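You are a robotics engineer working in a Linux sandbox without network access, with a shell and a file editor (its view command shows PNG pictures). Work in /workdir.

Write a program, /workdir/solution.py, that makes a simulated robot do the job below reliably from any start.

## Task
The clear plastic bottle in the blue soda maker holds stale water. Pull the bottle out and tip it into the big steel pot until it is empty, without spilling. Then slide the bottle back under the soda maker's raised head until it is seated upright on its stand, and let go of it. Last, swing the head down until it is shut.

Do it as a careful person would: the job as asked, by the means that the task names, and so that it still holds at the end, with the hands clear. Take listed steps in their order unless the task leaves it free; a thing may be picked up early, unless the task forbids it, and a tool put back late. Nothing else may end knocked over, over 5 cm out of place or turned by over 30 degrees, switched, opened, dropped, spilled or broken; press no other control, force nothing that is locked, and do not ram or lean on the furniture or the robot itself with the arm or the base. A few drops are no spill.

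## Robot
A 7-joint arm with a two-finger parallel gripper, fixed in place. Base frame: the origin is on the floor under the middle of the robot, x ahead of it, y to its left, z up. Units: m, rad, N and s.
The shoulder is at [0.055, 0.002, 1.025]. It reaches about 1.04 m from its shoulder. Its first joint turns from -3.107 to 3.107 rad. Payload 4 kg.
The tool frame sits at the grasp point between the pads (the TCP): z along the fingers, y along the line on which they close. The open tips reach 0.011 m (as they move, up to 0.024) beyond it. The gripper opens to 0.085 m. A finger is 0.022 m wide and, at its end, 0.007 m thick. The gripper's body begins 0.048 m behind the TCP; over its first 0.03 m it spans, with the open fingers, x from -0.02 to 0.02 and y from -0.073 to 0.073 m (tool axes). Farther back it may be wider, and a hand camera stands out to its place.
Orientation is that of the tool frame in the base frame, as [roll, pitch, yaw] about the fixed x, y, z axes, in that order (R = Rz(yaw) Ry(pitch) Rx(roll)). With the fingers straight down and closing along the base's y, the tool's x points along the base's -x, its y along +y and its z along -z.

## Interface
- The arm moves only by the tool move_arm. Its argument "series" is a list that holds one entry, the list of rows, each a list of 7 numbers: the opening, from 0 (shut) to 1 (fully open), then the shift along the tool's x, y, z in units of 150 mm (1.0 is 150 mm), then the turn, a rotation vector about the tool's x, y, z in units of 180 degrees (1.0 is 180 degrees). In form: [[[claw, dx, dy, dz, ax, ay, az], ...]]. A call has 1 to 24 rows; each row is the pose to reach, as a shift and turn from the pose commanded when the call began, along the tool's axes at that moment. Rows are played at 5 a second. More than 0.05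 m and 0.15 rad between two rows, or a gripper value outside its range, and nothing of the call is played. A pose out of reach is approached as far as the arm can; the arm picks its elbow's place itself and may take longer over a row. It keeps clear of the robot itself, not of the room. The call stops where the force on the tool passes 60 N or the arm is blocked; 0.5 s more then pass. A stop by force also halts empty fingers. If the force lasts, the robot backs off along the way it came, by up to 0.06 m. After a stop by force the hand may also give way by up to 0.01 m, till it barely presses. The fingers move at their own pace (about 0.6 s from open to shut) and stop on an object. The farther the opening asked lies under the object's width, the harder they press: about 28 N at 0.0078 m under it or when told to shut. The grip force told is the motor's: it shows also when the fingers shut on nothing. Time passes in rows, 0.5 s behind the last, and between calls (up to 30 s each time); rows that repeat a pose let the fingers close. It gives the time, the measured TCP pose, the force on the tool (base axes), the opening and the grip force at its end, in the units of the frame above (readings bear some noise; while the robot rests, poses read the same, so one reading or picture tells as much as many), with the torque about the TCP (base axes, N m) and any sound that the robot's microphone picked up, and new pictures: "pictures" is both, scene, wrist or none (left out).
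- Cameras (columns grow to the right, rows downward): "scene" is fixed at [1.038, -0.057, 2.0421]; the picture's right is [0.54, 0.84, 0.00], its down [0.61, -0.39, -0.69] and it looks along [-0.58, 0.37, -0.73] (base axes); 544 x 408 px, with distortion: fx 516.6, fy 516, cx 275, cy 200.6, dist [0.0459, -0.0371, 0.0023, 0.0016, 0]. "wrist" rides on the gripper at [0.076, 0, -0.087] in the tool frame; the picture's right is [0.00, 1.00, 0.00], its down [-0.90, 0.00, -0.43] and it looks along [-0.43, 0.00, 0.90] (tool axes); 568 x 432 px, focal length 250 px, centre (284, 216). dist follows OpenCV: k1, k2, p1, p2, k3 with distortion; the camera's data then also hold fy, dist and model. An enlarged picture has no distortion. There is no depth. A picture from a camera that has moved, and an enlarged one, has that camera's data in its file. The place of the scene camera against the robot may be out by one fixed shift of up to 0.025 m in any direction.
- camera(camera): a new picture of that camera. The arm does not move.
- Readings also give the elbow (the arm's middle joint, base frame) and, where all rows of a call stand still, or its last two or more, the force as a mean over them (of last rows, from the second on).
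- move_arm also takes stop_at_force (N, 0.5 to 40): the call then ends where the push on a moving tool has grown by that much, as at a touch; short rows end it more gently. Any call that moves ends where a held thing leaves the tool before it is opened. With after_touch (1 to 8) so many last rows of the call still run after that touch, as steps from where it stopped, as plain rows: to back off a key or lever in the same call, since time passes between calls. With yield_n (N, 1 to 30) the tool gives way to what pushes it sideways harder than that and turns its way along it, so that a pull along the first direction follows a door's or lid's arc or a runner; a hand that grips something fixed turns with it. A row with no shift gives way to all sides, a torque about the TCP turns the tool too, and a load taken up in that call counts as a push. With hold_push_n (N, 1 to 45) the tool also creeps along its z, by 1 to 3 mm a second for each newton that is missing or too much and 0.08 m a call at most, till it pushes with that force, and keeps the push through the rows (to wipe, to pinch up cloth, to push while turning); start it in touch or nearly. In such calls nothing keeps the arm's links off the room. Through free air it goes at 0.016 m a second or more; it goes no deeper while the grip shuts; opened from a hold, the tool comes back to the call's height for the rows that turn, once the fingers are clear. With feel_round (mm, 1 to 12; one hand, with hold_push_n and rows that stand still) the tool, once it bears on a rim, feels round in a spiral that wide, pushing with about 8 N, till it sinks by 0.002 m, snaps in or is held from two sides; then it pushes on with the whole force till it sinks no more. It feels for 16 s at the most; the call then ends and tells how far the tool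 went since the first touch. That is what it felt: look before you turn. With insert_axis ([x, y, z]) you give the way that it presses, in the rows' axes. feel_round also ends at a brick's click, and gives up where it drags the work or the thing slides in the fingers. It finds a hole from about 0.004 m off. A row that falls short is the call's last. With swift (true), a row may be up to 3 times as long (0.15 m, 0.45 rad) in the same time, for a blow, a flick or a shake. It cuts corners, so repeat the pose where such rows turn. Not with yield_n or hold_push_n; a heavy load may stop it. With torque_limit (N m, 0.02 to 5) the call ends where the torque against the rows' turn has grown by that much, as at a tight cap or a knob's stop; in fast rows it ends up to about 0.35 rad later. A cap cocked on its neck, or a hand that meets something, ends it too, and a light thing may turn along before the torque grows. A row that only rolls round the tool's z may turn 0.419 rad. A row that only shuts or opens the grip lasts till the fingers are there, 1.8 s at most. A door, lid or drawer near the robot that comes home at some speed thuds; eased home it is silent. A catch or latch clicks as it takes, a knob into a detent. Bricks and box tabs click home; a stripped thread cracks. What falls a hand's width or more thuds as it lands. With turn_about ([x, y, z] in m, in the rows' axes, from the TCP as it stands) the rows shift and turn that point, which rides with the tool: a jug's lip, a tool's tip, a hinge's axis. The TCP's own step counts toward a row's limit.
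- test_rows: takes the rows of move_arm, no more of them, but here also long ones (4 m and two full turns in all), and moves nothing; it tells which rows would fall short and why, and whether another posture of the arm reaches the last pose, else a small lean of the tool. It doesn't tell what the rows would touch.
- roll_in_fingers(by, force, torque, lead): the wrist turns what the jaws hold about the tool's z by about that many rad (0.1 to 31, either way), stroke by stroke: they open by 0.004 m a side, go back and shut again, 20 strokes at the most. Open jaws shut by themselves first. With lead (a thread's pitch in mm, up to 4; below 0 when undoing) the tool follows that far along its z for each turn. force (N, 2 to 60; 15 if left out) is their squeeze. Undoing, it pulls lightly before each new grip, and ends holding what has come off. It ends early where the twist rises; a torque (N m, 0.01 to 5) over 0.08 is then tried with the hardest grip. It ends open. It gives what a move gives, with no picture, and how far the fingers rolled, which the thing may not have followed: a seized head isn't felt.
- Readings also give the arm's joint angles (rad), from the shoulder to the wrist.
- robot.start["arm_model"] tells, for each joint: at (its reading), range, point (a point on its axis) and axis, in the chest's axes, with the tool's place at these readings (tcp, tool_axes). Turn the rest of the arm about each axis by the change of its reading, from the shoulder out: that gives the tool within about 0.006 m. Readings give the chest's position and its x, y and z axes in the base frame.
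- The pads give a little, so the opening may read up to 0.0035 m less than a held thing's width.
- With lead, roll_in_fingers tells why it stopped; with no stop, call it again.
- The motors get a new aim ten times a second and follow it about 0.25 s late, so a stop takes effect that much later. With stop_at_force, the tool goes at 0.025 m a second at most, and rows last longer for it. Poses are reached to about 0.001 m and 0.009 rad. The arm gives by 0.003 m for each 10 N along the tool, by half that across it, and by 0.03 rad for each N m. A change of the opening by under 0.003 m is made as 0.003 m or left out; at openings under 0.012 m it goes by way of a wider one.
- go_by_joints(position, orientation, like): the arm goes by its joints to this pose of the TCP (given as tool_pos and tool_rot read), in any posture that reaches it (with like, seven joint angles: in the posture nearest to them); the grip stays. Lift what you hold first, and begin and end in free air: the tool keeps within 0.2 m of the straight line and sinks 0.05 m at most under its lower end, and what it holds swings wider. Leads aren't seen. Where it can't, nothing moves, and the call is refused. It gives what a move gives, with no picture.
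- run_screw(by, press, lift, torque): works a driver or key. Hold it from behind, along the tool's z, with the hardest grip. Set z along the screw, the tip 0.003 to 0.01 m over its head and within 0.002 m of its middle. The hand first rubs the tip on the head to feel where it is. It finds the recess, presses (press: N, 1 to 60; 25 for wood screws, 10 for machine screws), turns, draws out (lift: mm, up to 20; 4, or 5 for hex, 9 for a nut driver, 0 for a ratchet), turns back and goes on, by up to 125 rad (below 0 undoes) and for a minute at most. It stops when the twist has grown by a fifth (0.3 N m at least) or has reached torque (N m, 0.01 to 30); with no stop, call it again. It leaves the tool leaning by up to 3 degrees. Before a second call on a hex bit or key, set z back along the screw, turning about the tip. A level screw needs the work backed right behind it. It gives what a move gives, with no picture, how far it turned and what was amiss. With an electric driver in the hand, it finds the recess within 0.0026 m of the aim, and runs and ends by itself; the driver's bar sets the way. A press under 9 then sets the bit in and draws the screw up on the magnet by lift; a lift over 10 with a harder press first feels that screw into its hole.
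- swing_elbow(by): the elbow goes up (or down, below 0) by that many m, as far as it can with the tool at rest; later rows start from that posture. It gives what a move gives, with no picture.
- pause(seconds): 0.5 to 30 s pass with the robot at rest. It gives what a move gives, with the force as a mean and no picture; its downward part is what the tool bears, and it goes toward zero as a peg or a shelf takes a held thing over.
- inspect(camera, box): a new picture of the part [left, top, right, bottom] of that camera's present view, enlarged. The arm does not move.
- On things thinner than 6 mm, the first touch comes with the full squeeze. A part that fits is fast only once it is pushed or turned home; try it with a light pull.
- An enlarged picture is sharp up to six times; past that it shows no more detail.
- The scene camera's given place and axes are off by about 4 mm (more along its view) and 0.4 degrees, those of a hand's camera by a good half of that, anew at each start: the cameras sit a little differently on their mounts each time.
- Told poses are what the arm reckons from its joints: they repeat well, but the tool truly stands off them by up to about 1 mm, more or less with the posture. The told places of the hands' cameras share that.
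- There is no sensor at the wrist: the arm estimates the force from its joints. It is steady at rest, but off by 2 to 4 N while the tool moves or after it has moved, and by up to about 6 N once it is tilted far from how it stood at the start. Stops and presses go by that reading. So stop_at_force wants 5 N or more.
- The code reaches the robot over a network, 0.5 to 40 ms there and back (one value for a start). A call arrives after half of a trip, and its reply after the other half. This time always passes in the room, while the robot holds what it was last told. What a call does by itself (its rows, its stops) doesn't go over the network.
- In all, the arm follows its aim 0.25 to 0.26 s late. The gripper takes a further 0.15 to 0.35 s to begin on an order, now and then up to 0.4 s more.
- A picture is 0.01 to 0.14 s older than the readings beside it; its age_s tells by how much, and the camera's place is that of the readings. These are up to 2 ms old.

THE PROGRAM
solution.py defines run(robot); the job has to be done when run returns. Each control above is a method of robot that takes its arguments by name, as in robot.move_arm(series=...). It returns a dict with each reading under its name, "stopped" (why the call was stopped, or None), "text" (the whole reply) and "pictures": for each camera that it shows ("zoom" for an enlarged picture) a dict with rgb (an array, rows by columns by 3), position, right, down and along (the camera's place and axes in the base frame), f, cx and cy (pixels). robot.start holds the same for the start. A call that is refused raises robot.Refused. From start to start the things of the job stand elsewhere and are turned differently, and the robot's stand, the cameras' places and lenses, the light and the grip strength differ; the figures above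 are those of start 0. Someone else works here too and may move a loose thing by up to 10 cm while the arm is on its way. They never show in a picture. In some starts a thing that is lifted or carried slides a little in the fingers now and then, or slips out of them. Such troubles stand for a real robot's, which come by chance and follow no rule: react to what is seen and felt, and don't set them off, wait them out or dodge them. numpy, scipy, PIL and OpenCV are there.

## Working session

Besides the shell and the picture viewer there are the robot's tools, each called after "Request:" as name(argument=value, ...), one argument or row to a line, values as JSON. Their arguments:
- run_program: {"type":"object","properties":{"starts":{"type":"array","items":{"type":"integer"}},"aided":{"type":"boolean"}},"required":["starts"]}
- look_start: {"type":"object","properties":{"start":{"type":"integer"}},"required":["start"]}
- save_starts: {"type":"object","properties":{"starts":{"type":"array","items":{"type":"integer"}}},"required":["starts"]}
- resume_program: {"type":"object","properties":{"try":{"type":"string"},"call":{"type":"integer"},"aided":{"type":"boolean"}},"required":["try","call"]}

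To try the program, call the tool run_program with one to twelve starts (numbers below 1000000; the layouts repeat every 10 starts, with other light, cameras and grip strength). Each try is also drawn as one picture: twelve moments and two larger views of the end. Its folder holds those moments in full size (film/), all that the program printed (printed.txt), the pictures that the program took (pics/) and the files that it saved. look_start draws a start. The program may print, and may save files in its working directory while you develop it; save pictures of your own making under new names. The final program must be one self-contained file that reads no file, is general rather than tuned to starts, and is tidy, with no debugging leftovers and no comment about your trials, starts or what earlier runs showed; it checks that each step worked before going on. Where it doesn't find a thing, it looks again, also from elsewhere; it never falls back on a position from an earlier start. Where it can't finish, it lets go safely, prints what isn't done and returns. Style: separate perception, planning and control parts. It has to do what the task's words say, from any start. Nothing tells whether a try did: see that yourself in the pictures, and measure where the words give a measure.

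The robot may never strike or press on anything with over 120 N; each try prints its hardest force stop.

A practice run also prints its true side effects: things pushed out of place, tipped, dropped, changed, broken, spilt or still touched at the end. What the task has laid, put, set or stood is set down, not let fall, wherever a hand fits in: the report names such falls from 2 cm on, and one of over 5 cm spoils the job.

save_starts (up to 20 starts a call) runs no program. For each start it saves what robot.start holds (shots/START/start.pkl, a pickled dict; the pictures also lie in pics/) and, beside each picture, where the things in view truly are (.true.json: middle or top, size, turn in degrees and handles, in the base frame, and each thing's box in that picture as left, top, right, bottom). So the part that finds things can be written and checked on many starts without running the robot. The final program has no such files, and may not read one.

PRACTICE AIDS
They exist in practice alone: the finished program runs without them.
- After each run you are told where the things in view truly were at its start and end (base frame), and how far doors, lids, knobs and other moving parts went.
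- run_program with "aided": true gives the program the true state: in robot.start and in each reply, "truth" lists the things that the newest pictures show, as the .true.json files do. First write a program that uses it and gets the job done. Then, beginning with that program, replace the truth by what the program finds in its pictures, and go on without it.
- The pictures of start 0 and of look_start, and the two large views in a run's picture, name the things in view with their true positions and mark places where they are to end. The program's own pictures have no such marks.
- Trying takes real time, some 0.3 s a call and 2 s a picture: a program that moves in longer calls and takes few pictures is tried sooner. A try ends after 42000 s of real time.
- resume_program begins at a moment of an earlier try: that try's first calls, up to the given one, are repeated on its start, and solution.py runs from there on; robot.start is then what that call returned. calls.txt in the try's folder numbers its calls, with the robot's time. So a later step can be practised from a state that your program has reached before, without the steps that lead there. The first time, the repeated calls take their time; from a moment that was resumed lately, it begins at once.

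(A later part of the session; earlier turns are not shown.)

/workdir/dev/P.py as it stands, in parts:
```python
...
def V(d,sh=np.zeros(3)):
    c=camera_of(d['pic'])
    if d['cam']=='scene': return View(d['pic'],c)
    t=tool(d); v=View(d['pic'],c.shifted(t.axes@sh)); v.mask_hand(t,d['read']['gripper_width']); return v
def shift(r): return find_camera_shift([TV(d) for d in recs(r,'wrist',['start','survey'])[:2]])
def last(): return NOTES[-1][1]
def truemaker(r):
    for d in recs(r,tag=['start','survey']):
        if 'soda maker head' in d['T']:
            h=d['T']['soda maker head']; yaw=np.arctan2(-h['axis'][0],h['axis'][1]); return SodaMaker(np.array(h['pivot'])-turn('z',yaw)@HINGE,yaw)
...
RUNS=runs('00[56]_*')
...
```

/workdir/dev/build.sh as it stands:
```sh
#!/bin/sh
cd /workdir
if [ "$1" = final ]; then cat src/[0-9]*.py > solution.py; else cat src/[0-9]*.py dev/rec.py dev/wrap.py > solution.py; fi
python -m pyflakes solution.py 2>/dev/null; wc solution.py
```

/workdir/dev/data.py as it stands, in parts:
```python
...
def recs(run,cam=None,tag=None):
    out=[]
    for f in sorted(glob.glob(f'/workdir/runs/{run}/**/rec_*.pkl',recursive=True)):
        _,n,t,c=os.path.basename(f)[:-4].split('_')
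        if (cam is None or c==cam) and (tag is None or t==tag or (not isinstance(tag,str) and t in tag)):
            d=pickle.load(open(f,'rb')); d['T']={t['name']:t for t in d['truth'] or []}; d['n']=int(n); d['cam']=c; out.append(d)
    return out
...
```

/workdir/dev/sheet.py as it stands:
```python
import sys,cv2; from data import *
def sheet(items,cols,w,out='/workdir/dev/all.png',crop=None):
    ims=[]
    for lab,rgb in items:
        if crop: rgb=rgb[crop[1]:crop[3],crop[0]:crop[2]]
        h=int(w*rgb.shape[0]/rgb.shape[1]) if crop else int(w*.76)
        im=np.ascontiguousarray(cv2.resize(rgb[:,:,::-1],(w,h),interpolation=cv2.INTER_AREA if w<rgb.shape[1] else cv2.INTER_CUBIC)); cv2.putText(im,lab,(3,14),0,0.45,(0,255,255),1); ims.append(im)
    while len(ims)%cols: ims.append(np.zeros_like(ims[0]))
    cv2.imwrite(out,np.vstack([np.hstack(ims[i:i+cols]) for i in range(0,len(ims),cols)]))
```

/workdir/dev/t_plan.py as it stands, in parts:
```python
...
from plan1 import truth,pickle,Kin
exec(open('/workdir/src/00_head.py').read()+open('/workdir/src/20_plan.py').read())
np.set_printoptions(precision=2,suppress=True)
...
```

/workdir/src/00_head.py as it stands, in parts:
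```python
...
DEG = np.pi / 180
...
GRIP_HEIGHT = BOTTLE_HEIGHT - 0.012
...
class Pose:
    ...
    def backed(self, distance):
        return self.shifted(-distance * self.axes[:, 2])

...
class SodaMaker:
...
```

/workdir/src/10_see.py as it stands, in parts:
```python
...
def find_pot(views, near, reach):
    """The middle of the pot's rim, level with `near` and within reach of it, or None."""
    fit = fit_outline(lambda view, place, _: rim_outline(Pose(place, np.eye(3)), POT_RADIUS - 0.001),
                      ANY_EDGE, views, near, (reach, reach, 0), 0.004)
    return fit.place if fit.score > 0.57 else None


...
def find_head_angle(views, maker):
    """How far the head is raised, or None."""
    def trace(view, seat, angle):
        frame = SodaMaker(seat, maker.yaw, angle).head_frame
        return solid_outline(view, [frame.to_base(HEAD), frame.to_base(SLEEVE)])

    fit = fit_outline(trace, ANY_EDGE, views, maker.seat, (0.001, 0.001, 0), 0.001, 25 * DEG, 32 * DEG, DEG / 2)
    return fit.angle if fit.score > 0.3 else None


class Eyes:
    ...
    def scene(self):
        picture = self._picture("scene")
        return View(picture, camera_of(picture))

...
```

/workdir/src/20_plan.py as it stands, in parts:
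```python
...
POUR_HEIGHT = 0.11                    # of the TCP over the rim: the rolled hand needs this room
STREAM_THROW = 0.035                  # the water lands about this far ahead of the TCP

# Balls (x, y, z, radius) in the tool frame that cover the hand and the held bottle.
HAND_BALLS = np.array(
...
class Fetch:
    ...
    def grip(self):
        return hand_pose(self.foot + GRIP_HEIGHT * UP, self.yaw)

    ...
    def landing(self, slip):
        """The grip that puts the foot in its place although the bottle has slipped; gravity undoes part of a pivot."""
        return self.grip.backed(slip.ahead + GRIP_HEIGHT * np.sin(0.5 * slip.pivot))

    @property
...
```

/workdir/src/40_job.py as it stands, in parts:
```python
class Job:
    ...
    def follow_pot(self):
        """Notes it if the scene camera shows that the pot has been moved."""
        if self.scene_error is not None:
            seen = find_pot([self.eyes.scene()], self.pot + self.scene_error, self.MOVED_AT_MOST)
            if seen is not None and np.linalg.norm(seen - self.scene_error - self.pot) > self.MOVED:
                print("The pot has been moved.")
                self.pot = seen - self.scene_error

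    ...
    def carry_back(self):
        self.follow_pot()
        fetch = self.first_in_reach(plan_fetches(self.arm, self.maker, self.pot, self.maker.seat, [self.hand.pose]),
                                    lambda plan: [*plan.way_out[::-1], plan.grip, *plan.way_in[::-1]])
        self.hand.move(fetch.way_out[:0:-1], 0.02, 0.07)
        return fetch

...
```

```bash
cd /workdir; cat src/40_job.py; cat dev/rec.py dev/wrap.py dev/short.py
```

```text
class Job:
    """The steps of the job, each checked before the next one begins."""
    TRIES, TRIPS = 3, 8
    WELL_SEATED, SEATED, SHUT = 0.004, 0.008, 2 * DEG
    MOVED, MOVED_AT_MOST = 0.018, 0.13

    def __init__(self, robot):
        self.hand, self.eyes, self.arm = Hand(robot), Eyes(robot), ArmModel(robot.start)
        self.maker = self.foot = self.pot = None
        self.scene_error = None   # how far off the scene camera sees the pot
        self.water = 0.0
        self.emptied = self.seated = self.shut = False

    def do(self):
        self.find_soda_maker()
        self.survey()
        self.empty_and_seat_bottle()
        self.shut_head()

    def undone(self):
        steps = [("emptying the bottle", self.emptied), ("seating it", self.seated), ("shutting the head", self.shut)]
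        return [name for name, done in steps if not done]

    def first_in_reach(self, plans, way_of):
        for plan in plans[:15]:
            if self.hand.can_follow(way_of(plan)):
                return plan
        raise Trouble("no clear way is in reach")

    # ---- Looking

    def look_from(self, *poses):
        views = []
        for pose in poses:
            self.hand.move([pose])
            views.append(self.eyes.wrist(self.hand.width))
        return views

    def find_soda_maker(self):
        facing = self.arm.shoulder + 0.1 * UP
        blue = find_blue_place([self.eyes.scene()], facing[2])
        start = self.hand.pose
        bearing = self.arm.bearing(start.place if blue is None else blue)
        self.hand.move([raised_pose(self.arm, start)])
        for aside in np.array([0, 25, -25, 50, -50]) * DEG:
            pose = survey_pose(self.arm, bearing + aside)
            self.hand.move_by_joints(pose, self.arm.joints(pose))
            self.maker = find_maker(self.eyes.scene(), self.eyes.wrist(self.hand.width), facing)
            if self.maker is not None:
                self.eyes.calibrate()
                return
        raise Trouble("the soda maker is not in sight")

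    def survey(self):
        """Places the soda maker, the bottle and the pot, from above and from the front."""
        for aside in np.array([0, -15, 15]) * DEG:
            views = self.look_from(survey_pose(self.arm, self.arm.bearing(self.maker.seat) + aside),
                                   look_pose(self.maker.seat, self.maker.yaw + aside))
            maker = refine_maker(views, self.maker, 0.045, 0.045, 15 * DEG)
            foot = None if maker is None else find_bottle(views, maker.seat, self.MOVED_AT_MOST, 0.03)
            if foot is None:
                continue
            self.maker = maker
            self.take_heights_from(foot, views)
            self.pot = find_pot(views, self.maker.frame.to_base([-0.2, 0, POT_HEIGHT - PLATE_THICKNESS]), 0.35)
            if self.pot is not None:
                seen = find_pot([self.eyes.scene()], self.pot, 0.07)
                self.scene_error = None if seen is None else seen - self.pot
                return
        raise Trouble("the standing bottle and the pot are not both in sight")

    def take_heights_from(self, foot, views):
        """The bottle's outline tells the height of its ground better than the soda maker's does."""
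        rise = foot[2] - self.maker.ground_below(foot)[2]
        levelled = replace(self.maker, seat=self.maker.seat + rise * UP)
        self.foot, self.maker = foot, refine_maker(views, levelled, 0.009, 0, 3 * DEG) or levelled

    def examine_bottle(self, poses):
        views = self.look_from(*poses)
        foot = find_bottle(views, self.foot, 0.05, 0.006)
        if foot is None:
            raise Trouble("the bottle does not stand where it was")
        self.take_heights_from(foot, views)
        self.water = find_water(views, foot)

    def follow_pot(self):
        """Notes it if the scene camera shows that the pot has been moved."""
        if self.scene_error is not None:
            seen = find_pot([self.eyes.scene()], self.pot + self.scene_error, self.MOVED_AT_MOST)
            if seen is not None and np.linalg.norm(seen - self.scene_error - self.pot) > self.MOVED:
                print("The pot has been moved.")
                self.pot = seen - self.scene_error

    def bottle_is_held_well(self):
        well = self.hand.holds(2 * NECK_RADIUS) and find_slip(self.eyes.in_hand()).is_harmless
        if not well:
            print("The bottle has slipped in the fingers.")
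        return well

    # ---- The bottle

    def empty_and_seat_bottle(self):
        for trips_left in reversed(range(self.TRIPS)):
            try:
                self.make_trip()
            except Trouble as trouble:
                print(f"Looking again: {trouble}.")
                self.let_go()
                self.hand.move([look_pose(self.maker.seat, self.maker.yaw)])
                self.survey()
                continue
            self.emptied = self.emptied and not self.water
            offset = np.linalg.norm(self.foot - self.maker.seat)
            if self.emptied and offset < (self.WELL_SEATED if trips_left > 2 else self.SEATED):
                self.seated = True
                return
        raise Trouble("the bottle did not end up empty on its seat")

    def make_trip(self):
        """Takes the bottle, empties it if need be and if the grip is good, and stands it on its seat."""
        fetch = self.take_bottle()
        if not self.emptied and self.bottle_is_held_well():
            self.hand.move(fetch.way_out[1:], 0.018)
            try:
                self.empty_bottle()
            finally:
                fetch = self.carry_back()
                self.set_down(fetch)
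        else:
            fetch = replace(fetch, foot=self.maker.seat)
            self.set_down(fetch)
        self.examine_bottle(fetch.way_in[::-1])

    def plan_fetch(self):
        return self.first_in_reach(plan_fetches(self.arm, self.maker, self.pot, self.foot),
                                   lambda fetch: [*fetch.way_in, fetch.grip, *fetch.way_out])

    def take_bottle(self):
        for _ in range(self.TRIES):
            fetch, pot = self.plan_fetch(), self.pot
            self.examine_bottle(fetch.way_in)
            self.follow_pot()
            if max(np.linalg.norm(self.foot - fetch.foot), np.linalg.norm(self.pot - pot)) < 0.01:
                break
        else:
            raise Trouble("the things do not stay in place")
        fetch = replace(fetch, foot=self.foot)
        self.hand.move([fetch.ready, fetch.grip], 0.015)
        self.hand.open_to(0)
        if not self.hand.holds(2 * NECK_RADIUS):
            raise Trouble("the fingers missed the bottle's neck")
        self.hand.move(fetch.way_out[:1], 0.005)
        return fetch

    def empty_bottle(self):
        """Pours once the pot is seen under the mouth; leaves the bottle full if the grip has gone bad."""
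        self.follow_pot()
        for _ in range(self.TRIES):
            pour = self.first_in_reach(plan_pours(self.arm, self.maker, self.pot, self.hand.pose),
                                       lambda plan: plan.sweep(0, TILT_LAST))
            self.hand.move([pour.at(0)], 0.02, 0.07)
            if not self.bottle_is_held_well():
                return
            try:
                self.tip(pour)
            finally:
                self.hand.move(pour.sweep(tilt_of(self.hand.pose), 0), 0.02)
            if self.emptied:
                return

    def tip(self, pour):
        dry = dry_tilt(self.water or BODY_HEIGHT / 2)
        views = []
        for first, last in (0, dry - 20 * DEG), (dry - 20 * DEG, dry):
            self.hand.move(pour.sweep(first, last), 0.02, 0.06)
            views.append(self.eyes.wrist(self.hand.width))
        pot = find_pot(views, self.pot, self.MOVED_AT_MOST)
        if pot is None:
            raise Trouble("the pot is not under the bottle")
        if np.linalg.norm(pot - self.pot) > self.MOVED:
            print("The pot is not where it was.")
            self.pot = pot
            return
        self.hand.move(pour.sweep(dry, TILT_DRAINED), 0.02, 0.015)
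        self.hand.move(pour.sweep(TILT_DRAINED, TILT_LAST), 0.02, 0.05)
        self.hand.wait(2)
        self.emptied = self.hand.holds(2 * NECK_RADIUS)

    def carry_back(self):
        self.follow_pot()
        fetch = self.first_in_reach(plan_fetches(self.arm, self.maker, self.pot, self.maker.seat, [self.hand.pose]),
                                    lambda plan: [*plan.way_out[::-1], plan.grip, *plan.way_in[::-1]])
        self.hand.move(fetch.way_out[:0:-1], 0.02, 0.07)
        return fetch

    def set_down(self, fetch):
        """Slides the bottle in under the head, lowers it till it stands, and lets go."""
        if not self.hand.holds(2 * NECK_RADIUS):
            raise Trouble("the bottle has left the fingers")
        slip = find_slip(self.eyes.in_hand())
        landing = fetch.landing(slip)
        self.hand.move([landing.shifted((HOVER + max(slip.down, 0)) * UP)], 0.015)
        for _ in range(self.TRIES):
            self.hand.try_move([landing.shifted(-0.007 * UP)], 0.0015, stop_at_force=6)
            height = self.hand.pose.place[2] - landing.place[2]
            if height < 0.004 or height < 0.006 + find_slip(self.eyes.in_hand()).down:
                break
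        if abs(slip.pivot) > 8 * DEG:
            self.hand.try_move([fetch.grip.backed(slip.ahead).shifted(height * UP)], 0.004, stop_at_force=15)
        self.hand.open_to(Hand.FULL_OPENING)
        self.foot = fetch.foot

    # ---- The head

    def head_angle(self):
        angle = find_head_angle([self.eyes.wrist(self.hand.width)], self.maker)
        if angle is None:
            angle = find_head_angle(self.look_from(self.hand.pose.backed(0.04)), self.maker)
        if angle is None:
            raise Trouble("the head is not in sight")
        return angle

    def shut_head(self):
        front = look_pose(self.maker.seat, self.maker.yaw)
        self.hand.move([front, front.shifted(-0.04 * heading(self.maker.yaw))])
        swing = self.first_in_reach(plan_swings(self.arm, self.maker, self.pot, self.hand.pose),
                                    lambda plan: [plan.ready(HEAD_RAISED), *plan.arc(HEAD_RAISED, 0), plan.ready(0)])
        self.hand.move([swing.ready(HEAD_RAISED)])
        angle = self.head_angle()
        for _ in range(self.TRIES):
            self.swing_down(swing, angle)
            angle = self.head_angle()
            if angle < self.SHUT:
                self.shut = True
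                break
        foot = find_bottle(self.look_from(self.hand.pose.backed(0.03)), self.foot, 0.03, 0)
        self.seated = foot is not None and np.linalg.norm(foot - self.maker.seat) < 1.5 * self.SEATED

    def swing_down(self, swing, angle):
        opening, nearly = HANDLE_THICKNESS + 0.022, min(angle, 6 * DEG)
        self.hand.open_to(opening)
        self.hand.move([swing.ready(angle), swing.at(angle)], 0.012)
        self.hand.open_to(0)
        if self.hand.holds(HANDLE_THICKNESS) and not self.hand.try_move(swing.arc(angle, nearly), 0.01):
            self.hand.try_move(swing.arc(nearly, -4 * DEG), 0.002, stop_at_force=9)
        self.hand.open_to(opening)
        self.hand.move([self.hand.pose.backed(0.07)], 0.02)

    def let_go(self):
        """Frees the hand wherever it is: a held bottle is first lowered till something bears it."""
        if self.hand.holds(2 * NECK_RADIUS):
            here = self.hand.pose
            ground = self.maker.ground_below(here.place)
            upright = hand_pose(here.place, np.arctan2(here.axes[1, 2], here.axes[0, 2]))
            self.hand.try_move([upright, Pose(ground + (GRIP_HEIGHT - 0.005) * UP, upright.axes)], 0.004,
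                               stop_at_force=8)
        self.hand.open_to(Hand.FULL_OPENING)
        self.hand.try_move([self.hand.pose.backed(0.07)], 0.02)


def run(robot):
    job = Job(robot)
    try:
        job.do()
    except (Trouble, robot.Refused) as trouble:
        print(f"Giving up: {trouble}.")
        with contextlib.suppress(robot.Refused):
            job.let_go()
    print(f"Not done: {', '.join(job.undone())}." if job.undone() else "Done.")
import pickle as _pickle
def _log(*a):
    with open('log.txt','a') as f: print(*a,file=f)
class Recorder:
    """dev only: logs every call, and saves pictures with readings."""
    def __init__(s,robot):
        s._r=robot; s.start=robot.start; s.Refused=robot.Refused; s.n=0; s.tag='start'; s._save(robot.start)
    def _save(s,r):
        if 'tool_pos' in r: s.read={k:r[k] for k in ('tool_pos','tool_rot','gripper_width','time_s')}
        for cam,p in (r.get('pictures') or {}).items():
            _pickle.dump(dict(pic=p,truth=r.get('truth'),read=s.read,tag=s.tag),open('rec_%03d_%s_%s.pkl'%(s.n,s.tag,cam),'wb'))
    def __getattr__(s,name):
        f=getattr(s._r,name)
        def call(**kw):
            s.n+=1; r=f(**kw); s._save(r); line=''
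            if 'tool_pos' in r:
                line='%d %s %s t=%.1f p=%s F=%s M=%s w=%.4f g=%.0f q=%s'%(s.n,s.tag,name,r['time_s'],r['tool_pos'],r.get('mean force',r['ft_force']),r['moment'],r['gripper_width'],r['grasp_force'],[round(x,2) for x in r['joint angles']])
                known=('time_s','tool_','ft_','moment','gripper_w','grasp_f','joint ang','elbow','chest','mean force','joints allow')
                extra=[l for l in r['text'].split('\n') if not l.startswith(known)]
                if extra or r['stopped']: line+=' !! '+str(r['stopped'])+' | '+' / '.join(extra)
                _log(line)
            if name=='test_rows': _log('TEST',r['text'])
            if r.get('truth') and 'tool_pos' in r:
                _log('      truth',[(t['name'][-6:],t['centre'],t['tilt']) for t in r['truth'] if t['name'] in('soda bottle','steel pot')],[(np.round(Pose(np.array(s.read['tool_pos']),turn('xyz',s.read['tool_rot'])).to_local(t['centre']),3).tolist()) for t in r['truth'] if t['name']=='soda bottle'])
            return r
        return call
import sys as _sys
_fit=fit_outline
def fit_outline(*a,**k):
    f=_fit(*a,**k); _log('   FIT',_sys._getframe(1).f_code.co_name,np.round(f.place,4).tolist(),round(f.angle/DEG,1),round(f.score,2)); return f
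_run=run
def run(robot):
    robot=Recorder(robot)
    for name in [n for n in vars(Job) if callable(getattr(Job,n)) and n[0]!='_' and n not in('look_from','first_in_reach','undone')]:
        def mk(name,f):
            def g(*a,**k):
                old=robot.tag; robot.tag=name.replace('_','-')
                try: return f(*a,**k)
                finally: robot.tag=old
            return g
        setattr(Job,name,mk(name,getattr(Job,name)))
    _run(robot)
import sys,re
for l in open('/workdir/runs/%s/log.txt'%sys.argv[1]):
    l=l.rstrip()
    if l.startswith('TEST') and 'every row is in reach' in l: continue
    l=re.sub(r' q=\[[^\]]*\]','',l); l=re.sub(r' M=\[[^\]]*\]','',l).replace('move_arm ','').replace(', ',' ')
    print(l[:220])
```

```bash
cd /workdir; python - <<'E'
import re
def sub(path,a,b):
    s=open(path).read(); assert s.count(a)==1,(path,a,s.count(a)); open(path,'w').write(s.replace(a,b))
sub('src/20_plan.py','''        """The grip that puts the foot in its place although the bottle has slipped; gravity undoes part of a pivot."""
        return self.grip.backed(slip.ahead + GRIP_HEIGHT * np.sin(0.5 * slip.pivot))
''','''        """The grip that keeps a slipped bottle's foot on the plate and off the column; a small slip needs no care."""
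        lead = slip.ahead + GRIP_HEIGHT * np.sin(slip.pivot)
        return self.grip.backed(lead - np.clip(lead, -FOOT_PLAY, FOOT_PLAY))
''')
sub('src/20_plan.py','''STREAM_THROW = 0.035                  # the water lands about this far ahead of the TCP
''','''STREAM_THROW = 0.035                  # the water lands about this far ahead of the TCP
FOOT_PLAY = 0.025                     # the foot may land this far off the seat and still stand
''')
sub('src/10_see.py','''(0.001, 0.001, 0), 0.001, 25 * DEG, 32 * DEG, DEG / 2)
    return fit.angle if fit.score > 0.3 else None''','''(0.002, 0.002, 0), 0.001, 28 * DEG, 28 * DEG, DEG / 2)
    return fit.angle if fit.score > 0.3 else None''')
sub('src/40_job.py','''    def carry_back(self):
        self.follow_pot()
''','''    def carry_back(self):
''')
sub('src/40_job.py','''        if self.scene_error is not None:
            seen = find_pot([self.eyes.scene()], self.pot + self.scene_error, self.MOVED_AT_MOST)
            if seen is not None and np.linalg.norm(seen - self.scene_error - self.pot) > self.MOVED:
                print("The pot has been moved.")
                self.pot = seen - self.scene_error
''','''        if self.scene_error is None:
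            return
        views, expected = [self.eyes.scene()], self.pot + self.scene_error
        if find_pot(views, expected, 0.01) is None:
            seen = find_pot(views, expected, self.MOVED_AT_MOST)
            if seen is not None and np.linalg.norm(seen - expected) > self.MOVED:
                print("The pot has been moved.")
                self.pot = seen - self.scene_error
''')
E
cat dev/t_head.py; cat dev/P.py; cat dev/mock.py
```

```text
from P import *
r='007_start10'; sh=np.array([.001,-.001,-.0015]); d=recs(r,'wrist','head-angle')[-1]; v=V(d,sh)
m=SodaMaker(np.array([0.6597,0.4041,0.9156]),44.2*DEG)
k=refine_maker([v],m,.009,0,3*DEG); print(k.seat*1e3,k.yaw/DEG,last().score)
def prof(v,m,cue,solids):
    o=[]
    for a in range(-8,12,2):
        fr=replace(m,head_angle=a*DEG).head_frame; s=support(v,cue,solid_outline(v,[fr.to_base(x) for x in solids]),grid(*[(-.002,0,.002)]*2,[0]),.001); o.append((s[0]/s[1]).max()*100)
    return np.array(o)
for mm in (m,k):
    print(prof(v,mm,ANY_EDGE,[HEAD,SLEEVE])); print(prof(v,mm,BLUE_INSIDE,[HEAD]))
rs=np.random.RandomState(0); A=[]
for r in RUNS:
    m=truemaker(r); sh=shift(r); v=V(recs(r,'wrist','shut')[0],sh)
    for j in range(2):
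        mm=replace(m,seat=m.seat+rs.randn(3)*[.002,.002,.001],yaw=m.yaw+rs.randn()*.012); a=find_head_angle([v],mm)
        k=refine_maker([v],mm,.009,0,3*DEG); b=find_head_angle([v],k)
        def trace(view, seat, angle): return solid_outline(view,[SodaMaker(seat, mm.yaw, angle).head_frame.to_base(HEAD)],[mm.frame.to_base(COLUMN)])
        f=fit_outline(trace,BLUE_INSIDE,[v],mm.seat,(.002,.002,0),.001,a,10*DEG,DEG/2)
        def trace(view, seat, angle):
            fr=SodaMaker(seat, mm.yaw, angle).head_frame; return solid_outline(view,[fr.to_base(HEAD),fr.to_base(SLEEVE)])
        g=fit_outline(trace,ANY_EDGE,[v],mm.seat,(.005,.005,0),.001,25*DEG,32*DEG,DEG/2)
        A.append([a/DEG,b/DEG,f.angle/DEG,g.angle/DEG])
print(np.array(A).T)
import os; os.environ['OMP_NUM_THREADS']='1'; os.environ['OPENBLAS_NUM_THREADS']='1'
import sys,time; sys.path.insert(0,'/workdir/dev')
from sheet import *
import types
_m=types.ModuleType('S'); sys.modules['S']=_m
exec(compile(''.join(open('/workdir/src/'+f).read() for f in sorted(os.listdir('/workdir/src')) if f[0] in '012'),'S','exec'),_m.__dict__)
from S import *
import S
NOTES=[]
_fo=S.fit_outline
def fit_outline(*a,**k):
    f=_fo(*a,**k); NOTES.append(('',f)); return f
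S.fit_outline=fit_outline
def tool(d): return Pose(np.array(d['read']['tool_pos']),turn('xyz',d['read']['tool_rot']))
def TV(d,sh=np.zeros(3)):
    c=camera_of(d['pic']); t=tool(d); return View(d['pic'],Pose(t.to_local(c.place)+sh,t.axes.T@c.axes))
def V(d,sh=np.zeros(3)):
    c=camera_of(d['pic'])
    if d['cam']=='scene': return View(d['pic'],c)
    t=tool(d); v=View(d['pic'],c.shifted(t.axes@sh)); v.mask_hand(t,d['read']['gripper_width']); return v
def shift(r): return find_camera_shift([TV(d) for d in recs(r,'wrist',['start','survey'])[:2]])
def last(): return NOTES[-1][1]
def truemaker(r):
    for d in recs(r,tag=['start','survey']):
        if 'soda maker head' in d['T']:
            h=d['T']['soda maker head']; yaw=np.arctan2(-h['axis'][0],h['axis'][1]); return SodaMaker(np.array(h['pivot'])-turn('z',yaw)@HINGE,yaw)
def truepot(r):
    for d in recs(r,tag=['start','survey']):
        if 'steel pot' in d['T']: return np.array(d['T']['steel pot']['centre'])+0.075*UP
def draw(d,sets,k=1,sh=np.zeros(3)):
    v=V(d,sh); im=np.ascontiguousarray(cv2.resize(d['pic']['rgb'],None,fx=k,fy=k,interpolation=cv2.INTER_CUBIC))
    for pts,c in zip(sets,[(255,0,0),(0,255,0),(255,255,0),(255,0,255)]):
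        for p in (v.project(pts)+.5)*k-.5:
            if abs(p).max()<5000: cv2.circle(im,(int(round(p[0])),int(round(p[1]))),1,c,-1)
    return im
RUNS=runs('00[56]_*')
np.set_printoptions(precision=1,suppress=True,linewidth=200)
"""flow test: kinematic robot, perception replaced by the mock's state"""
import os; os.environ['OPENBLAS_NUM_THREADS']='1'
import sys,types,pickle,time,numpy as np
from P import truemaker,truepot
M=types.ModuleType('M'); sys.modules['M']=M
exec(compile(''.join(open('/workdir/src/'+f).read() for f in sorted(os.listdir('/workdir/src'))),'/workdir/solution.py','exec'),M.__dict__)
from M import *
class Rob:
    class Refused(Exception): pass
    def __init__(s,run,event):
        s.start=pickle.load(open('/workdir/shots/%s/start.pkl'%run[9:],'rb')); s.p=tool_pose_of(s.start); m=truemaker(run); s.m=SodaMaker(m.seat,m.yaw); s.pot=truepot(run)
        s.foot=m.seat.copy(); s.water=.03; s.head=50*DEG; s.w=.085; s.held=None; s.slip=Slip(); s.event=event; s.n=0; s.t=0; s.pics=0; s.gap=1
    def rep(s,stopped=None): return dict(tool_pos=s.p.place,tool_rot=Rotation.from_matrix(s.p.axes).as_euler('xyz'),gripper_width=s.w,stopped=stopped)
    def camera(s,camera): s.pics+=1; return s.start
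    def pause(s,seconds): s.t+=seconds; return s.rep()
    def test_rows(s,series): assert len(series[0])<=24; return dict(text='every row is in reach')
    def go_by_joints(s,position,orientation,like): s.p=Pose(np.array(position),turn('xyz',orientation)); return s.rep()
    def move_arm(s,series,stop_at_force=None):
        s.n+=1; p0=s.p; s.t+=.5
        for r in series[0]:
            q=Pose(p0.to_base(np.array(r[1:4])*.15),p0.axes@Rotation.from_rotvec(np.array(r[4:])*np.pi).as_matrix()); s.t+=.2
            assert np.linalg.norm(q.place-s.p.place)<=.05 and np.linalg.norm(s.p.turn_to(q))<=.15 and 0<=r[0]<=1
            s.p=q
            if r[0]>0:
                if s.held=='b': s.foot=s.m.ground_below(q.backed(-s.slip.ahead-.2*s.slip.pivot).place); s.slip=Slip(); print('   released at',(s.m.frame.to_local(q.place)*1e3).round())
                s.held=None; s.w=r[0]*.085
            elif s.w>.03 and s.held is None:
                s.held='b' if np.linalg.norm(q.place-s.foot-.208*UP)<.01 else 'h' if np.linalg.norm(q.place-replace(s.m,head_angle=s.head).head_frame.to_base(HANDLE))<.015 else None
                s.w={'b':.038,'h':.01,None:0}[s.held]
            if s.held=='b':
                s.gap=min(s.gap,clearance([q],np.vstack([HAND_BALLS,BOTTLE_BALLS]),s.m,s.pot))
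                if tilt_of(q)>110*DEG and s.water: s.water=0; print('   poured',(np.linalg.norm((q.place-s.pot)[:2])*1e3).round())
            if s.held=='h': d=s.m.frame.to_local(q.backed(-.009).place)-HINGE; s.head=max(0,np.arctan2(d[2],-d[0])-.024)
            if s.event and s.event(s):
                s.event=None
                if s.w==0: return s.rep('left')
        return s.rep()
def patch(R):
    near=lambda p,n,r:p.copy() if np.abs(p-n)[:2].max()<=r else None
    M.find_blue_place=lambda *a:R.m.seat; M.find_maker=M.refine_maker=lambda *a:R.m; M.find_camera_shift=lambda *a:np.zeros(3)
    M.find_pot=lambda v,n,r:near(R.pot,n,r); M.find_bottle=lambda v,n,r,h:near(R.foot,n,r); M.find_water=lambda *a:R.water
    M.find_slip=lambda *a:R.slip; M.find_head_angle=lambda *a:R.head
    M.View=lambda *a:types.SimpleNamespace(mask_hand=lambda *a:None)
def ev(cond,**st):
    def f(s):
        if cond(s):
            for k,v in st.items(): setattr(s,k,v(s) if callable(v) else v)
            return True
    return f
H=lambda s:s.p.place[2]-1.123 if s.held=='b' else -1
EV=dict(none=None,slip_lift=ev(lambda s:H(s)>.01,slip=Slip(.013)),slip_high=ev(lambda s:H(s)>.1,slip=Slip(.013,0,.2)),slip_pour=ev(lambda s:not s.water,slip=Slip(.005,-.01,.1)),
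  lost=ev(lambda s:H(s)>.03,held=None,w=0),lost_far=ev(lambda s:not s.water,held=None,w=0,foot=np.zeros(3)),
  pot_early=ev(lambda s:s.n==4,pot=lambda s:s.pot+s.m.frame.axes@[0,.1,0]),pot_late=ev(lambda s:H(s)>.1 and tilt_of(s.p)>.3,pot=lambda s:s.pot+s.m.frame.axes@[0,-.1,0]),
  pot_gone=ev(lambda s:H(s)>.1,pot=lambda s:s.pot+s.m.frame.axes@[0,-1,0]),bottle_moved=ev(lambda s:s.n==4,foot=lambda s:s.m.frame.to_base([-.03,.1,-.015])))
if __name__=='__main__':
  for run in sys.argv[1].split(','):
    for name in sys.argv[2:] or EV:
        print('==',run,name); R=Rob(run,EV[name]); patch(R); t=time.time(); M.run(R); print('   calls',R.n,'pics',R.pics,'t %.0f'%R.t,'cpu %.1f'%(time.time()-t),'gap %.3f'%R.gap)
```

```bash
cd /workdir; python dev/short.py 007_start10; ls runs/007_start10
```

```text
2 find-soda-maker t=1.4 p=[0.355 -0.0002 1.2452] F=[-1.0 2.0 -0.4] w=0.0851 g=0
3 find-soda-maker go_by_joints t=9.9 p=[0.3239 0.1928 1.325] F=[0.6 2.9 -0.5] w=0.0851 g=0
   FIT refine_maker [0.6567 0.407 0.9142] 43.7 0.46
   FIT refine_maker [0.6674 0.4098 0.8973] 44.5 0.69
   FIT find_camera_shift [-0.001 0.001 0.0015] 0.0 0.8
7 survey t=12.0 p=[0.3297 0.1852 1.3247] F=[-0.1 3.2 -0.8] w=0.0851 g=0
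9 survey t=14.7 p=[0.5624 0.3043 1.218] F=[-0.3 2.9 -1.5] w=0.0851 g=0
   FIT refine_maker [0.6589 0.4056 0.9147] 44.5 0.66
   FIT find_bottle [0.661 0.406 0.9131] 0.0 0.9
   FIT refine_maker [0.6593 0.4056 0.9131] 44.5 0.66
   FIT find_pot [0.4918 0.1585 1.0481] 0.0 0.78
   FIT find_pot [0.485 0.1536 1.0481] 0.0 0.59
13 examine-bottle t=19.1 p=[0.5124 0.3812 1.2335] F=[0.5 3.6 0.3] w=0.0851 g=0
15 examine-bottle t=23.8 p=[0.5769 0.3921 1.1316] F=[1.5 1.9 2.1] w=0.0851 g=0
   FIT find_bottle [0.6591 0.4031 0.9156] 0.0 0.7
   FIT refine_maker [0.6597 0.4045 0.9156] 43.9 0.46
   FIT find_water [0.6591 0.4031 0.9466] 0.0 0.51
   FIT find_pot [0.485 0.1526 1.0481] 0.0 0.83
18 take-bottle t=26.1 p=[0.6602 0.4021 1.1233] F=[1.3 4.0 1.2] w=0.0851 g=0
19 take-bottle t=27.8 p=[0.6593 0.4026 1.123] F=[2.2 2.75 0.92] w=0.0380 g=40
20 take-bottle t=29.1 p=[0.6601 0.4028 1.142] F=[1.7 3.3 -2.2] w=0.0380 g=42
   FIT find_slip [0.011 0.0 0.0035] -2.5 0.44
   FIT find_slip [0.0105 0.0 0.0045] -1.0 0.44
22 make-trip t=32.4 p=[0.5666 0.3694 1.2965] F=[2.2 2.4 -2.9] w=0.0376 g=41
   FIT find_pot [0.4855 0.1531 1.0481] 0.0 0.82
25 empty-bottle t=35.9 p=[0.4734 0.1271 1.2953] F=[0.9 3.0 -0.8] w=0.0376 g=41
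   FIT find_slip [0.009 0.0 -0.0005] -3.2 0.59
   FIT find_slip [0.0075 0.0 0.0015] -2.0 0.61
27 tip t=40.8 p=[0.4739 0.1302 1.2288] F=[1.4 1.9 -2.5] w=0.0376 g=41
29 tip t=42.8 p=[0.4735 0.1278 1.1649] F=[1.1 2.1 -2.4] w=0.0376 g=41
   FIT find_pot [0.4918 0.1546 1.0481] 0.0 0.82
31 tip t=48.2 p=[0.4742 0.1289 1.1585] F=[0.3 1.9 -1.2] w=0.0376 g=41
32 tip t=53.6 p=[0.4731 0.1286 1.1581] F=[1.6 2.1 -0.4] w=0.0376 g=40
33 tip t=54.3 p=[0.4738 0.1287 1.1582] F=[0.6 1.4 0.4] w=0.0376 g=41
34 tip t=56.6 p=[0.4739 0.1286 1.1579] F=[2.9 0.6 -1.3] w=0.0376 g=41
35 tip pause t=59.1 p=[0.4738 0.1284 1.1581] F=[2.84 0.49 -1.34] w=0.0376 g=41
36 empty-bottle t=64.4 p=[0.4736 0.1282 1.2923] F=[0.4 1.8 -0.3] w=0.0376 g=40
37 empty-bottle t=65.9 p=[0.4743 0.129 1.296] F=[1.9 1.5 0.5] w=0.0376 g=41
   FIT find_pot [0.4855 0.1502 1.0481] 0.0 0.66
40 carry-back t=70.8 p=[0.5663 0.3709 1.1711] F=[2.4 2.8 -0.5] w=0.0376 g=41
   FIT find_slip [0.008 0.0015 -0.001] 3.5 0.45
   FIT find_slip [0.002 0.0 0.0065] 7.0 0.52
42 set-down t=72.7 p=[0.6422 0.4014 1.1505] F=[2.0 1.3 -1.6] w=0.0376 g=41
43 set-down t=77.2 p=[0.6425 0.4015 1.1283] F=[1.1 0.8 1.1] w=0.0376 g=41 !! stopped in row 20: the force on the tool changed by as much as was asked; the commanded pose now lies on the row's line as far along as the too
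   FIT find_slip [0.0075 0.0015 -0.001] 1.2 0.45
   FIT find_slip [0.0015 0.0 0.0065] 5.0 0.5
45 set-down t=79.1 p=[0.6423 0.4018 1.1288] F=[1.17 1.93 0.1] w=0.0851 g=0
46 examine-bottle t=80.4 p=[0.5751 0.3915 1.133] F=[1.1 3.1 0.1] w=0.0851 g=0
48 examine-bottle t=82.5 p=[0.5113 0.3817 1.2357] F=[0.7 2.8 -0.8] w=0.0851 g=0
   FIT find_bottle [0.6434 0.4021 0.9151] 0.0 0.71
   FIT refine_maker [0.6593 0.4037 0.9151] 44.2 0.46
   FIT find_water [0.6434 0.4021 1.0401] 0.0 0.06
51 examine-bottle t=83.8 p=[0.4951 0.3785 1.2348] F=[1.8 3.0 0.3] w=0.0851 g=0
53 examine-bottle t=85.8 p=[0.5596 0.3893 1.1336] F=[1.9 2.4 0.7] w=0.0851 g=0
   FIT find_bottle [0.6434 0.4026 0.9151] 0.0 0.74
   FIT refine_maker [0.6593 0.4041 0.9151] 43.9 0.47
   FIT find_water [0.6434 0.4026 1.0336] 0.0 0.12
   FIT find_pot [0.486 0.1521 1.0481] 0.0 0.8
56 take-bottle t=88.0 p=[0.6436 0.4023 1.122] F=[2.0 2.5 -0.5] w=0.0851 g=0
57 take-bottle t=89.9 p=[0.6435 0.4021 1.1226] F=[1.86 2.64 0.11] w=0.0376 g=41
58 take-bottle t=91.2 p=[0.6434 0.4027 1.1409] F=[1.3 2.6 -0.2] w=0.0376 g=41
   FIT find_slip [0.0115 -0.0015 0.0025] -4.8 0.45
   FIT find_slip [0.0065 0.0 0.0115] 4.0 0.46
60 set-down t=92.4 p=[0.6599 0.4036 1.1404] F=[1.7 3.4 -1.1] w=0.0376 g=41
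61 set-down t=96.2 p=[0.6591 0.4041 1.1225] F=[2.0 3.3 0.7] w=0.0376 g=41 !! stopped in row 17: the force on the tool changed by as much as was asked; the commanded pose now lies on the row's line as far along as the too
62 set-down t=97.7 p=[0.6592 0.4039 1.1224] F=[1.94 2.92 0.42] w=0.0851 g=0
63 examine-bottle t=98.8 p=[0.5749 0.3908 1.1331] F=[2.4 2.8 0.1] w=0.0851 g=0
65 examine-bottle t=100.8 p=[0.5109 0.381 1.2352] F=[0.8 2.0 -1.1] w=0.0851 g=0
   FIT find_bottle [0.6588 0.4041 0.9156] 0.0 0.73
   FIT refine_maker [0.6597 0.4041 0.9156] 44.2 0.46
   FIT find_water [0.6588 0.4041 1.0341] 0.0 0.14
67 shut-head t=103.7 p=[0.5232 0.2716 1.2359] F=[0.5 3.2 0.4] w=0.0851 g=0
69 shut-head t=107.5 p=[0.6124 0.3584 1.446] F=[2.2 2.4 -0.3] w=0.0851 g=0
   FIT find_head_angle [0.6577 0.4061 0.9156] 49.5 0.6
71 swing-down t=109.3 p=[0.6126 0.358 1.4459] F=[1.75 3.35 -0.69] w=0.0337 g=0
72 swing-down t=111.2 p=[0.6532 0.3978 1.4103] F=[0.2 3.2 0.3] w=0.0337 g=0
73 swing-down t=112.7 p=[0.6535 0.3973 1.4108] F=[1.26 2.85 -0.74] w=0.0099 g=40
74 swing-down t=117.0 p=[0.6006 0.3462 1.2783] F=[2.8 1.4 0.9] w=0.0099 g=41
75 swing-down t=121.0 p=[0.5986 0.3459 1.2553] F=[0.8 2.2 1.6] w=0.0099 g=41 !! stopped in row 17: the force on the tool changed by as much as was asked; the commanded pose now lies on the row's line as far along as the 
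76 swing-down t=122.3 p=[0.5977 0.3457 1.2549] F=[1.24 2.28 0.31] w=0.0340 g=0
77 swing-down t=123.6 p=[0.5607 0.3083 1.3003] F=[1.9 2.5 -1.7] w=0.0340 g=0
   FIT find_head_angle [0.6577 0.4036 0.9156] -6.8 0.56
79 shut-head t=124.6 p=[0.5442 0.2928 1.3205] F=[1.8 2.4 -0.3] w=0.0340 g=0
   FIT find_bottle [0.6568 0.4073 0.9156] 0.0 0.68
calls.txt
film.png
log.txt
printed.txt
rec_000_start_scene.pkl
rec_000_start_wrist.pkl
rec_001_find-soda-maker_scene.pkl
rec_004_find-soda-maker_scene.pkl
rec_005_find-soda-maker_wrist.pkl
rec_006_find-soda-maker_wrist.pkl
rec_008_survey_wrist.pkl
rec_010_survey_wrist.pkl
rec_011_survey_scene.pkl
rec_014_examine-bottle_wrist.pkl
rec_016_examine-bottle_wrist.pkl
rec_017_follow-pot_scene.pkl
rec_021_bottle-is-held-well_wrist.pkl
rec_023_follow-pot_scene.pkl
rec_026_bottle-is-held-well_wrist.pkl
rec_028_tip_wrist.pkl
rec_030_tip_wrist.pkl
rec_038_follow-pot_scene.pkl
rec_041_set-down_wrist.pkl
rec_044_set-down_wrist.pkl
rec_047_examine-bottle_wrist.pkl
rec_049_examine-bottle_wrist.pkl
rec_052_examine-bottle_wrist.pkl
rec_054_examine-bottle_wrist.pkl
rec_055_follow-pot_scene.pkl
rec_059_set-down_wrist.pkl
rec_064_examine-bottle_wrist.pkl
rec_066_examine-bottle_wrist.pkl
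rec_070_head-angle_wrist.pkl
rec_078_head-angle_wrist.pkl
rec_080_shut-head_wrist.pkl
solution.py
```

```bash
cd /workdir/dev; cat > t_head2.py <<'E'
from P import *
r='007_start10'; sh=np.array([.001,-.001,-.0015]); d=recs(r,'wrist','head-angle')[-1]; v=V(d,sh)
m=SodaMaker(np.array([0.6597,0.4041,0.9156]),44.2*DEG)
print(find_head_angle([v],m)/DEG,last().score)
rs=np.random.RandomState(0); A=[]
for r in RUNS:
    m=truemaker(r); sh=shift(r); v=V(recs(r,'wrist','shut')[0],sh)
    for j in range(2):
        mm=replace(m,seat=m.seat+rs.randn(3)*[.002,.002,.001],yaw=m.yaw+rs.randn()*.012); t=time.time(); a=find_head_angle([v],mm)
        A.append([a/DEG,last().score*100,time.time()-t])
print(np.array(A).T)
E
python t_head2.py; python mock.py 005_start0 | grep -v released | head -70
```

```text
0.0 0.5848682748287131
[[ 0.   0.8  0.3  0.5  0.5  0.5  0.   0.5  0.5  0.5  0.5  0.8  1.   0.8  1.   1.3  1.   0.3  0.   0.8  1.   0.3  0.  -0.2  0.5  1.   0.8 -0.5  0.8  0.8 -0.5  0.3  0.8  0.8  1.   0.5  0.5  0.5 -0.5
   0.5]
 [66.4 71.1 61.8 65.2 69.3 69.4 62.7 65.1 66.  64.6 66.8 68.5 66.2 65.8 67.3 65.4 65.4 63.  61.  65.6 69.9 68.8 56.  54.8 66.7 66.9 71.3 52.5 65.4 64.8 61.1 60.  65.6 66.2 68.1 64.2 66.6 60.7 66.3
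  65.8]
 [ 0.1  0.1  0.1  0.1  0.1  0.1  0.1  0.1  0.1  0.1  0.1  0.1  0.1  0.1  0.1  0.1  0.1  0.1  0.1  0.1  0.1  0.1  0.1  0.1  0.1  0.1  0.1  0.1  0.1  0.1  0.1  0.1  0.1  0.1  0.1  0.1  0.1  0.1  0.1
   0.1]]
== 005_start0 none
   poured 35.0
Done.
   calls 34 pics 21 t 84 cpu 1.1 gap 0.022
== 005_start0 slip_lift
The bottle has slipped in the fingers.
   poured 35.0
Done.
   calls 45 pics 28 t 101 cpu 1.4 gap 0.022
== 005_start0 slip_high
The bottle has slipped in the fingers.
Looking again: no clear way is in reach.
Looking again: no clear way is in reach.
Looking again: no clear way is in reach.
Looking again: no clear way is in reach.
Looking again: no clear way is in reach.
Looking again: no clear way is in reach.
Looking again: no clear way is in reach.
Giving up: the bottle did not end up empty on its seat.
Not done: emptying the bottle, seating it, shutting the head.
   calls 55 pics 37 t 95 cpu 2.9 gap 0.024
== 005_start0 slip_pour
   poured 35.0
Done.
   calls 44 pics 27 t 99 cpu 1.4 gap 0.017
== 005_start0 lost
Looking again: the arm was stopped (left).
   poured 35.0
Done.
   calls 45 pics 28 t 102 cpu 1.3 gap 0.022
== 005_start0 lost_far
   poured 35.0
Looking again: the bottle has left the fingers.
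Giving up: the standing bottle and the pot are not both in sight.
Not done: emptying the bottle, seating it, shutting the head.
   calls 28 pics 21 t 66 cpu 1.0 gap 0.024
== 005_start0 pot_early
The pot has been moved.
   poured 35.0
Done.
   calls 36 pics 24 t 87 cpu 1.3 gap 0.022
== 005_start0 pot_late
The pot is not where it was.
   poured 35.0
Done.
   calls 38 pics 24 t 96 cpu 1.3 gap 0.022
== 005_start0 pot_gone
Looking again: the pot is not under the bottle.
Giving up: the standing bottle and the pot are not both in sight.
Not done: emptying the bottle, seating it, shutting the head.
   calls 28 pics 22 t 62 cpu 0.9 gap 0.024
== 005_start0 bottle_moved
Looking again: the bottle does not stand where it was.
   poured 35.0
Done.
   calls 41 pics 26 t 97 cpu 1.3 gap 0.022/workdir/solution.py:670: UserWarning: Gimbal lock detected. Setting third angle to zero since it is not possible to uniquely determine all angles.
  return self.reading["stopped"]
/workdir/solution.py:695: UserWarning: Gimbal lock detected. Setting third angle to zero since it is not possible to uniquely determine all angles.
  def wait(self, seconds):
```

```bash
cd /workdir; dev/build.sh dev
```

```text
 1013  4749 45204 solution.py
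```

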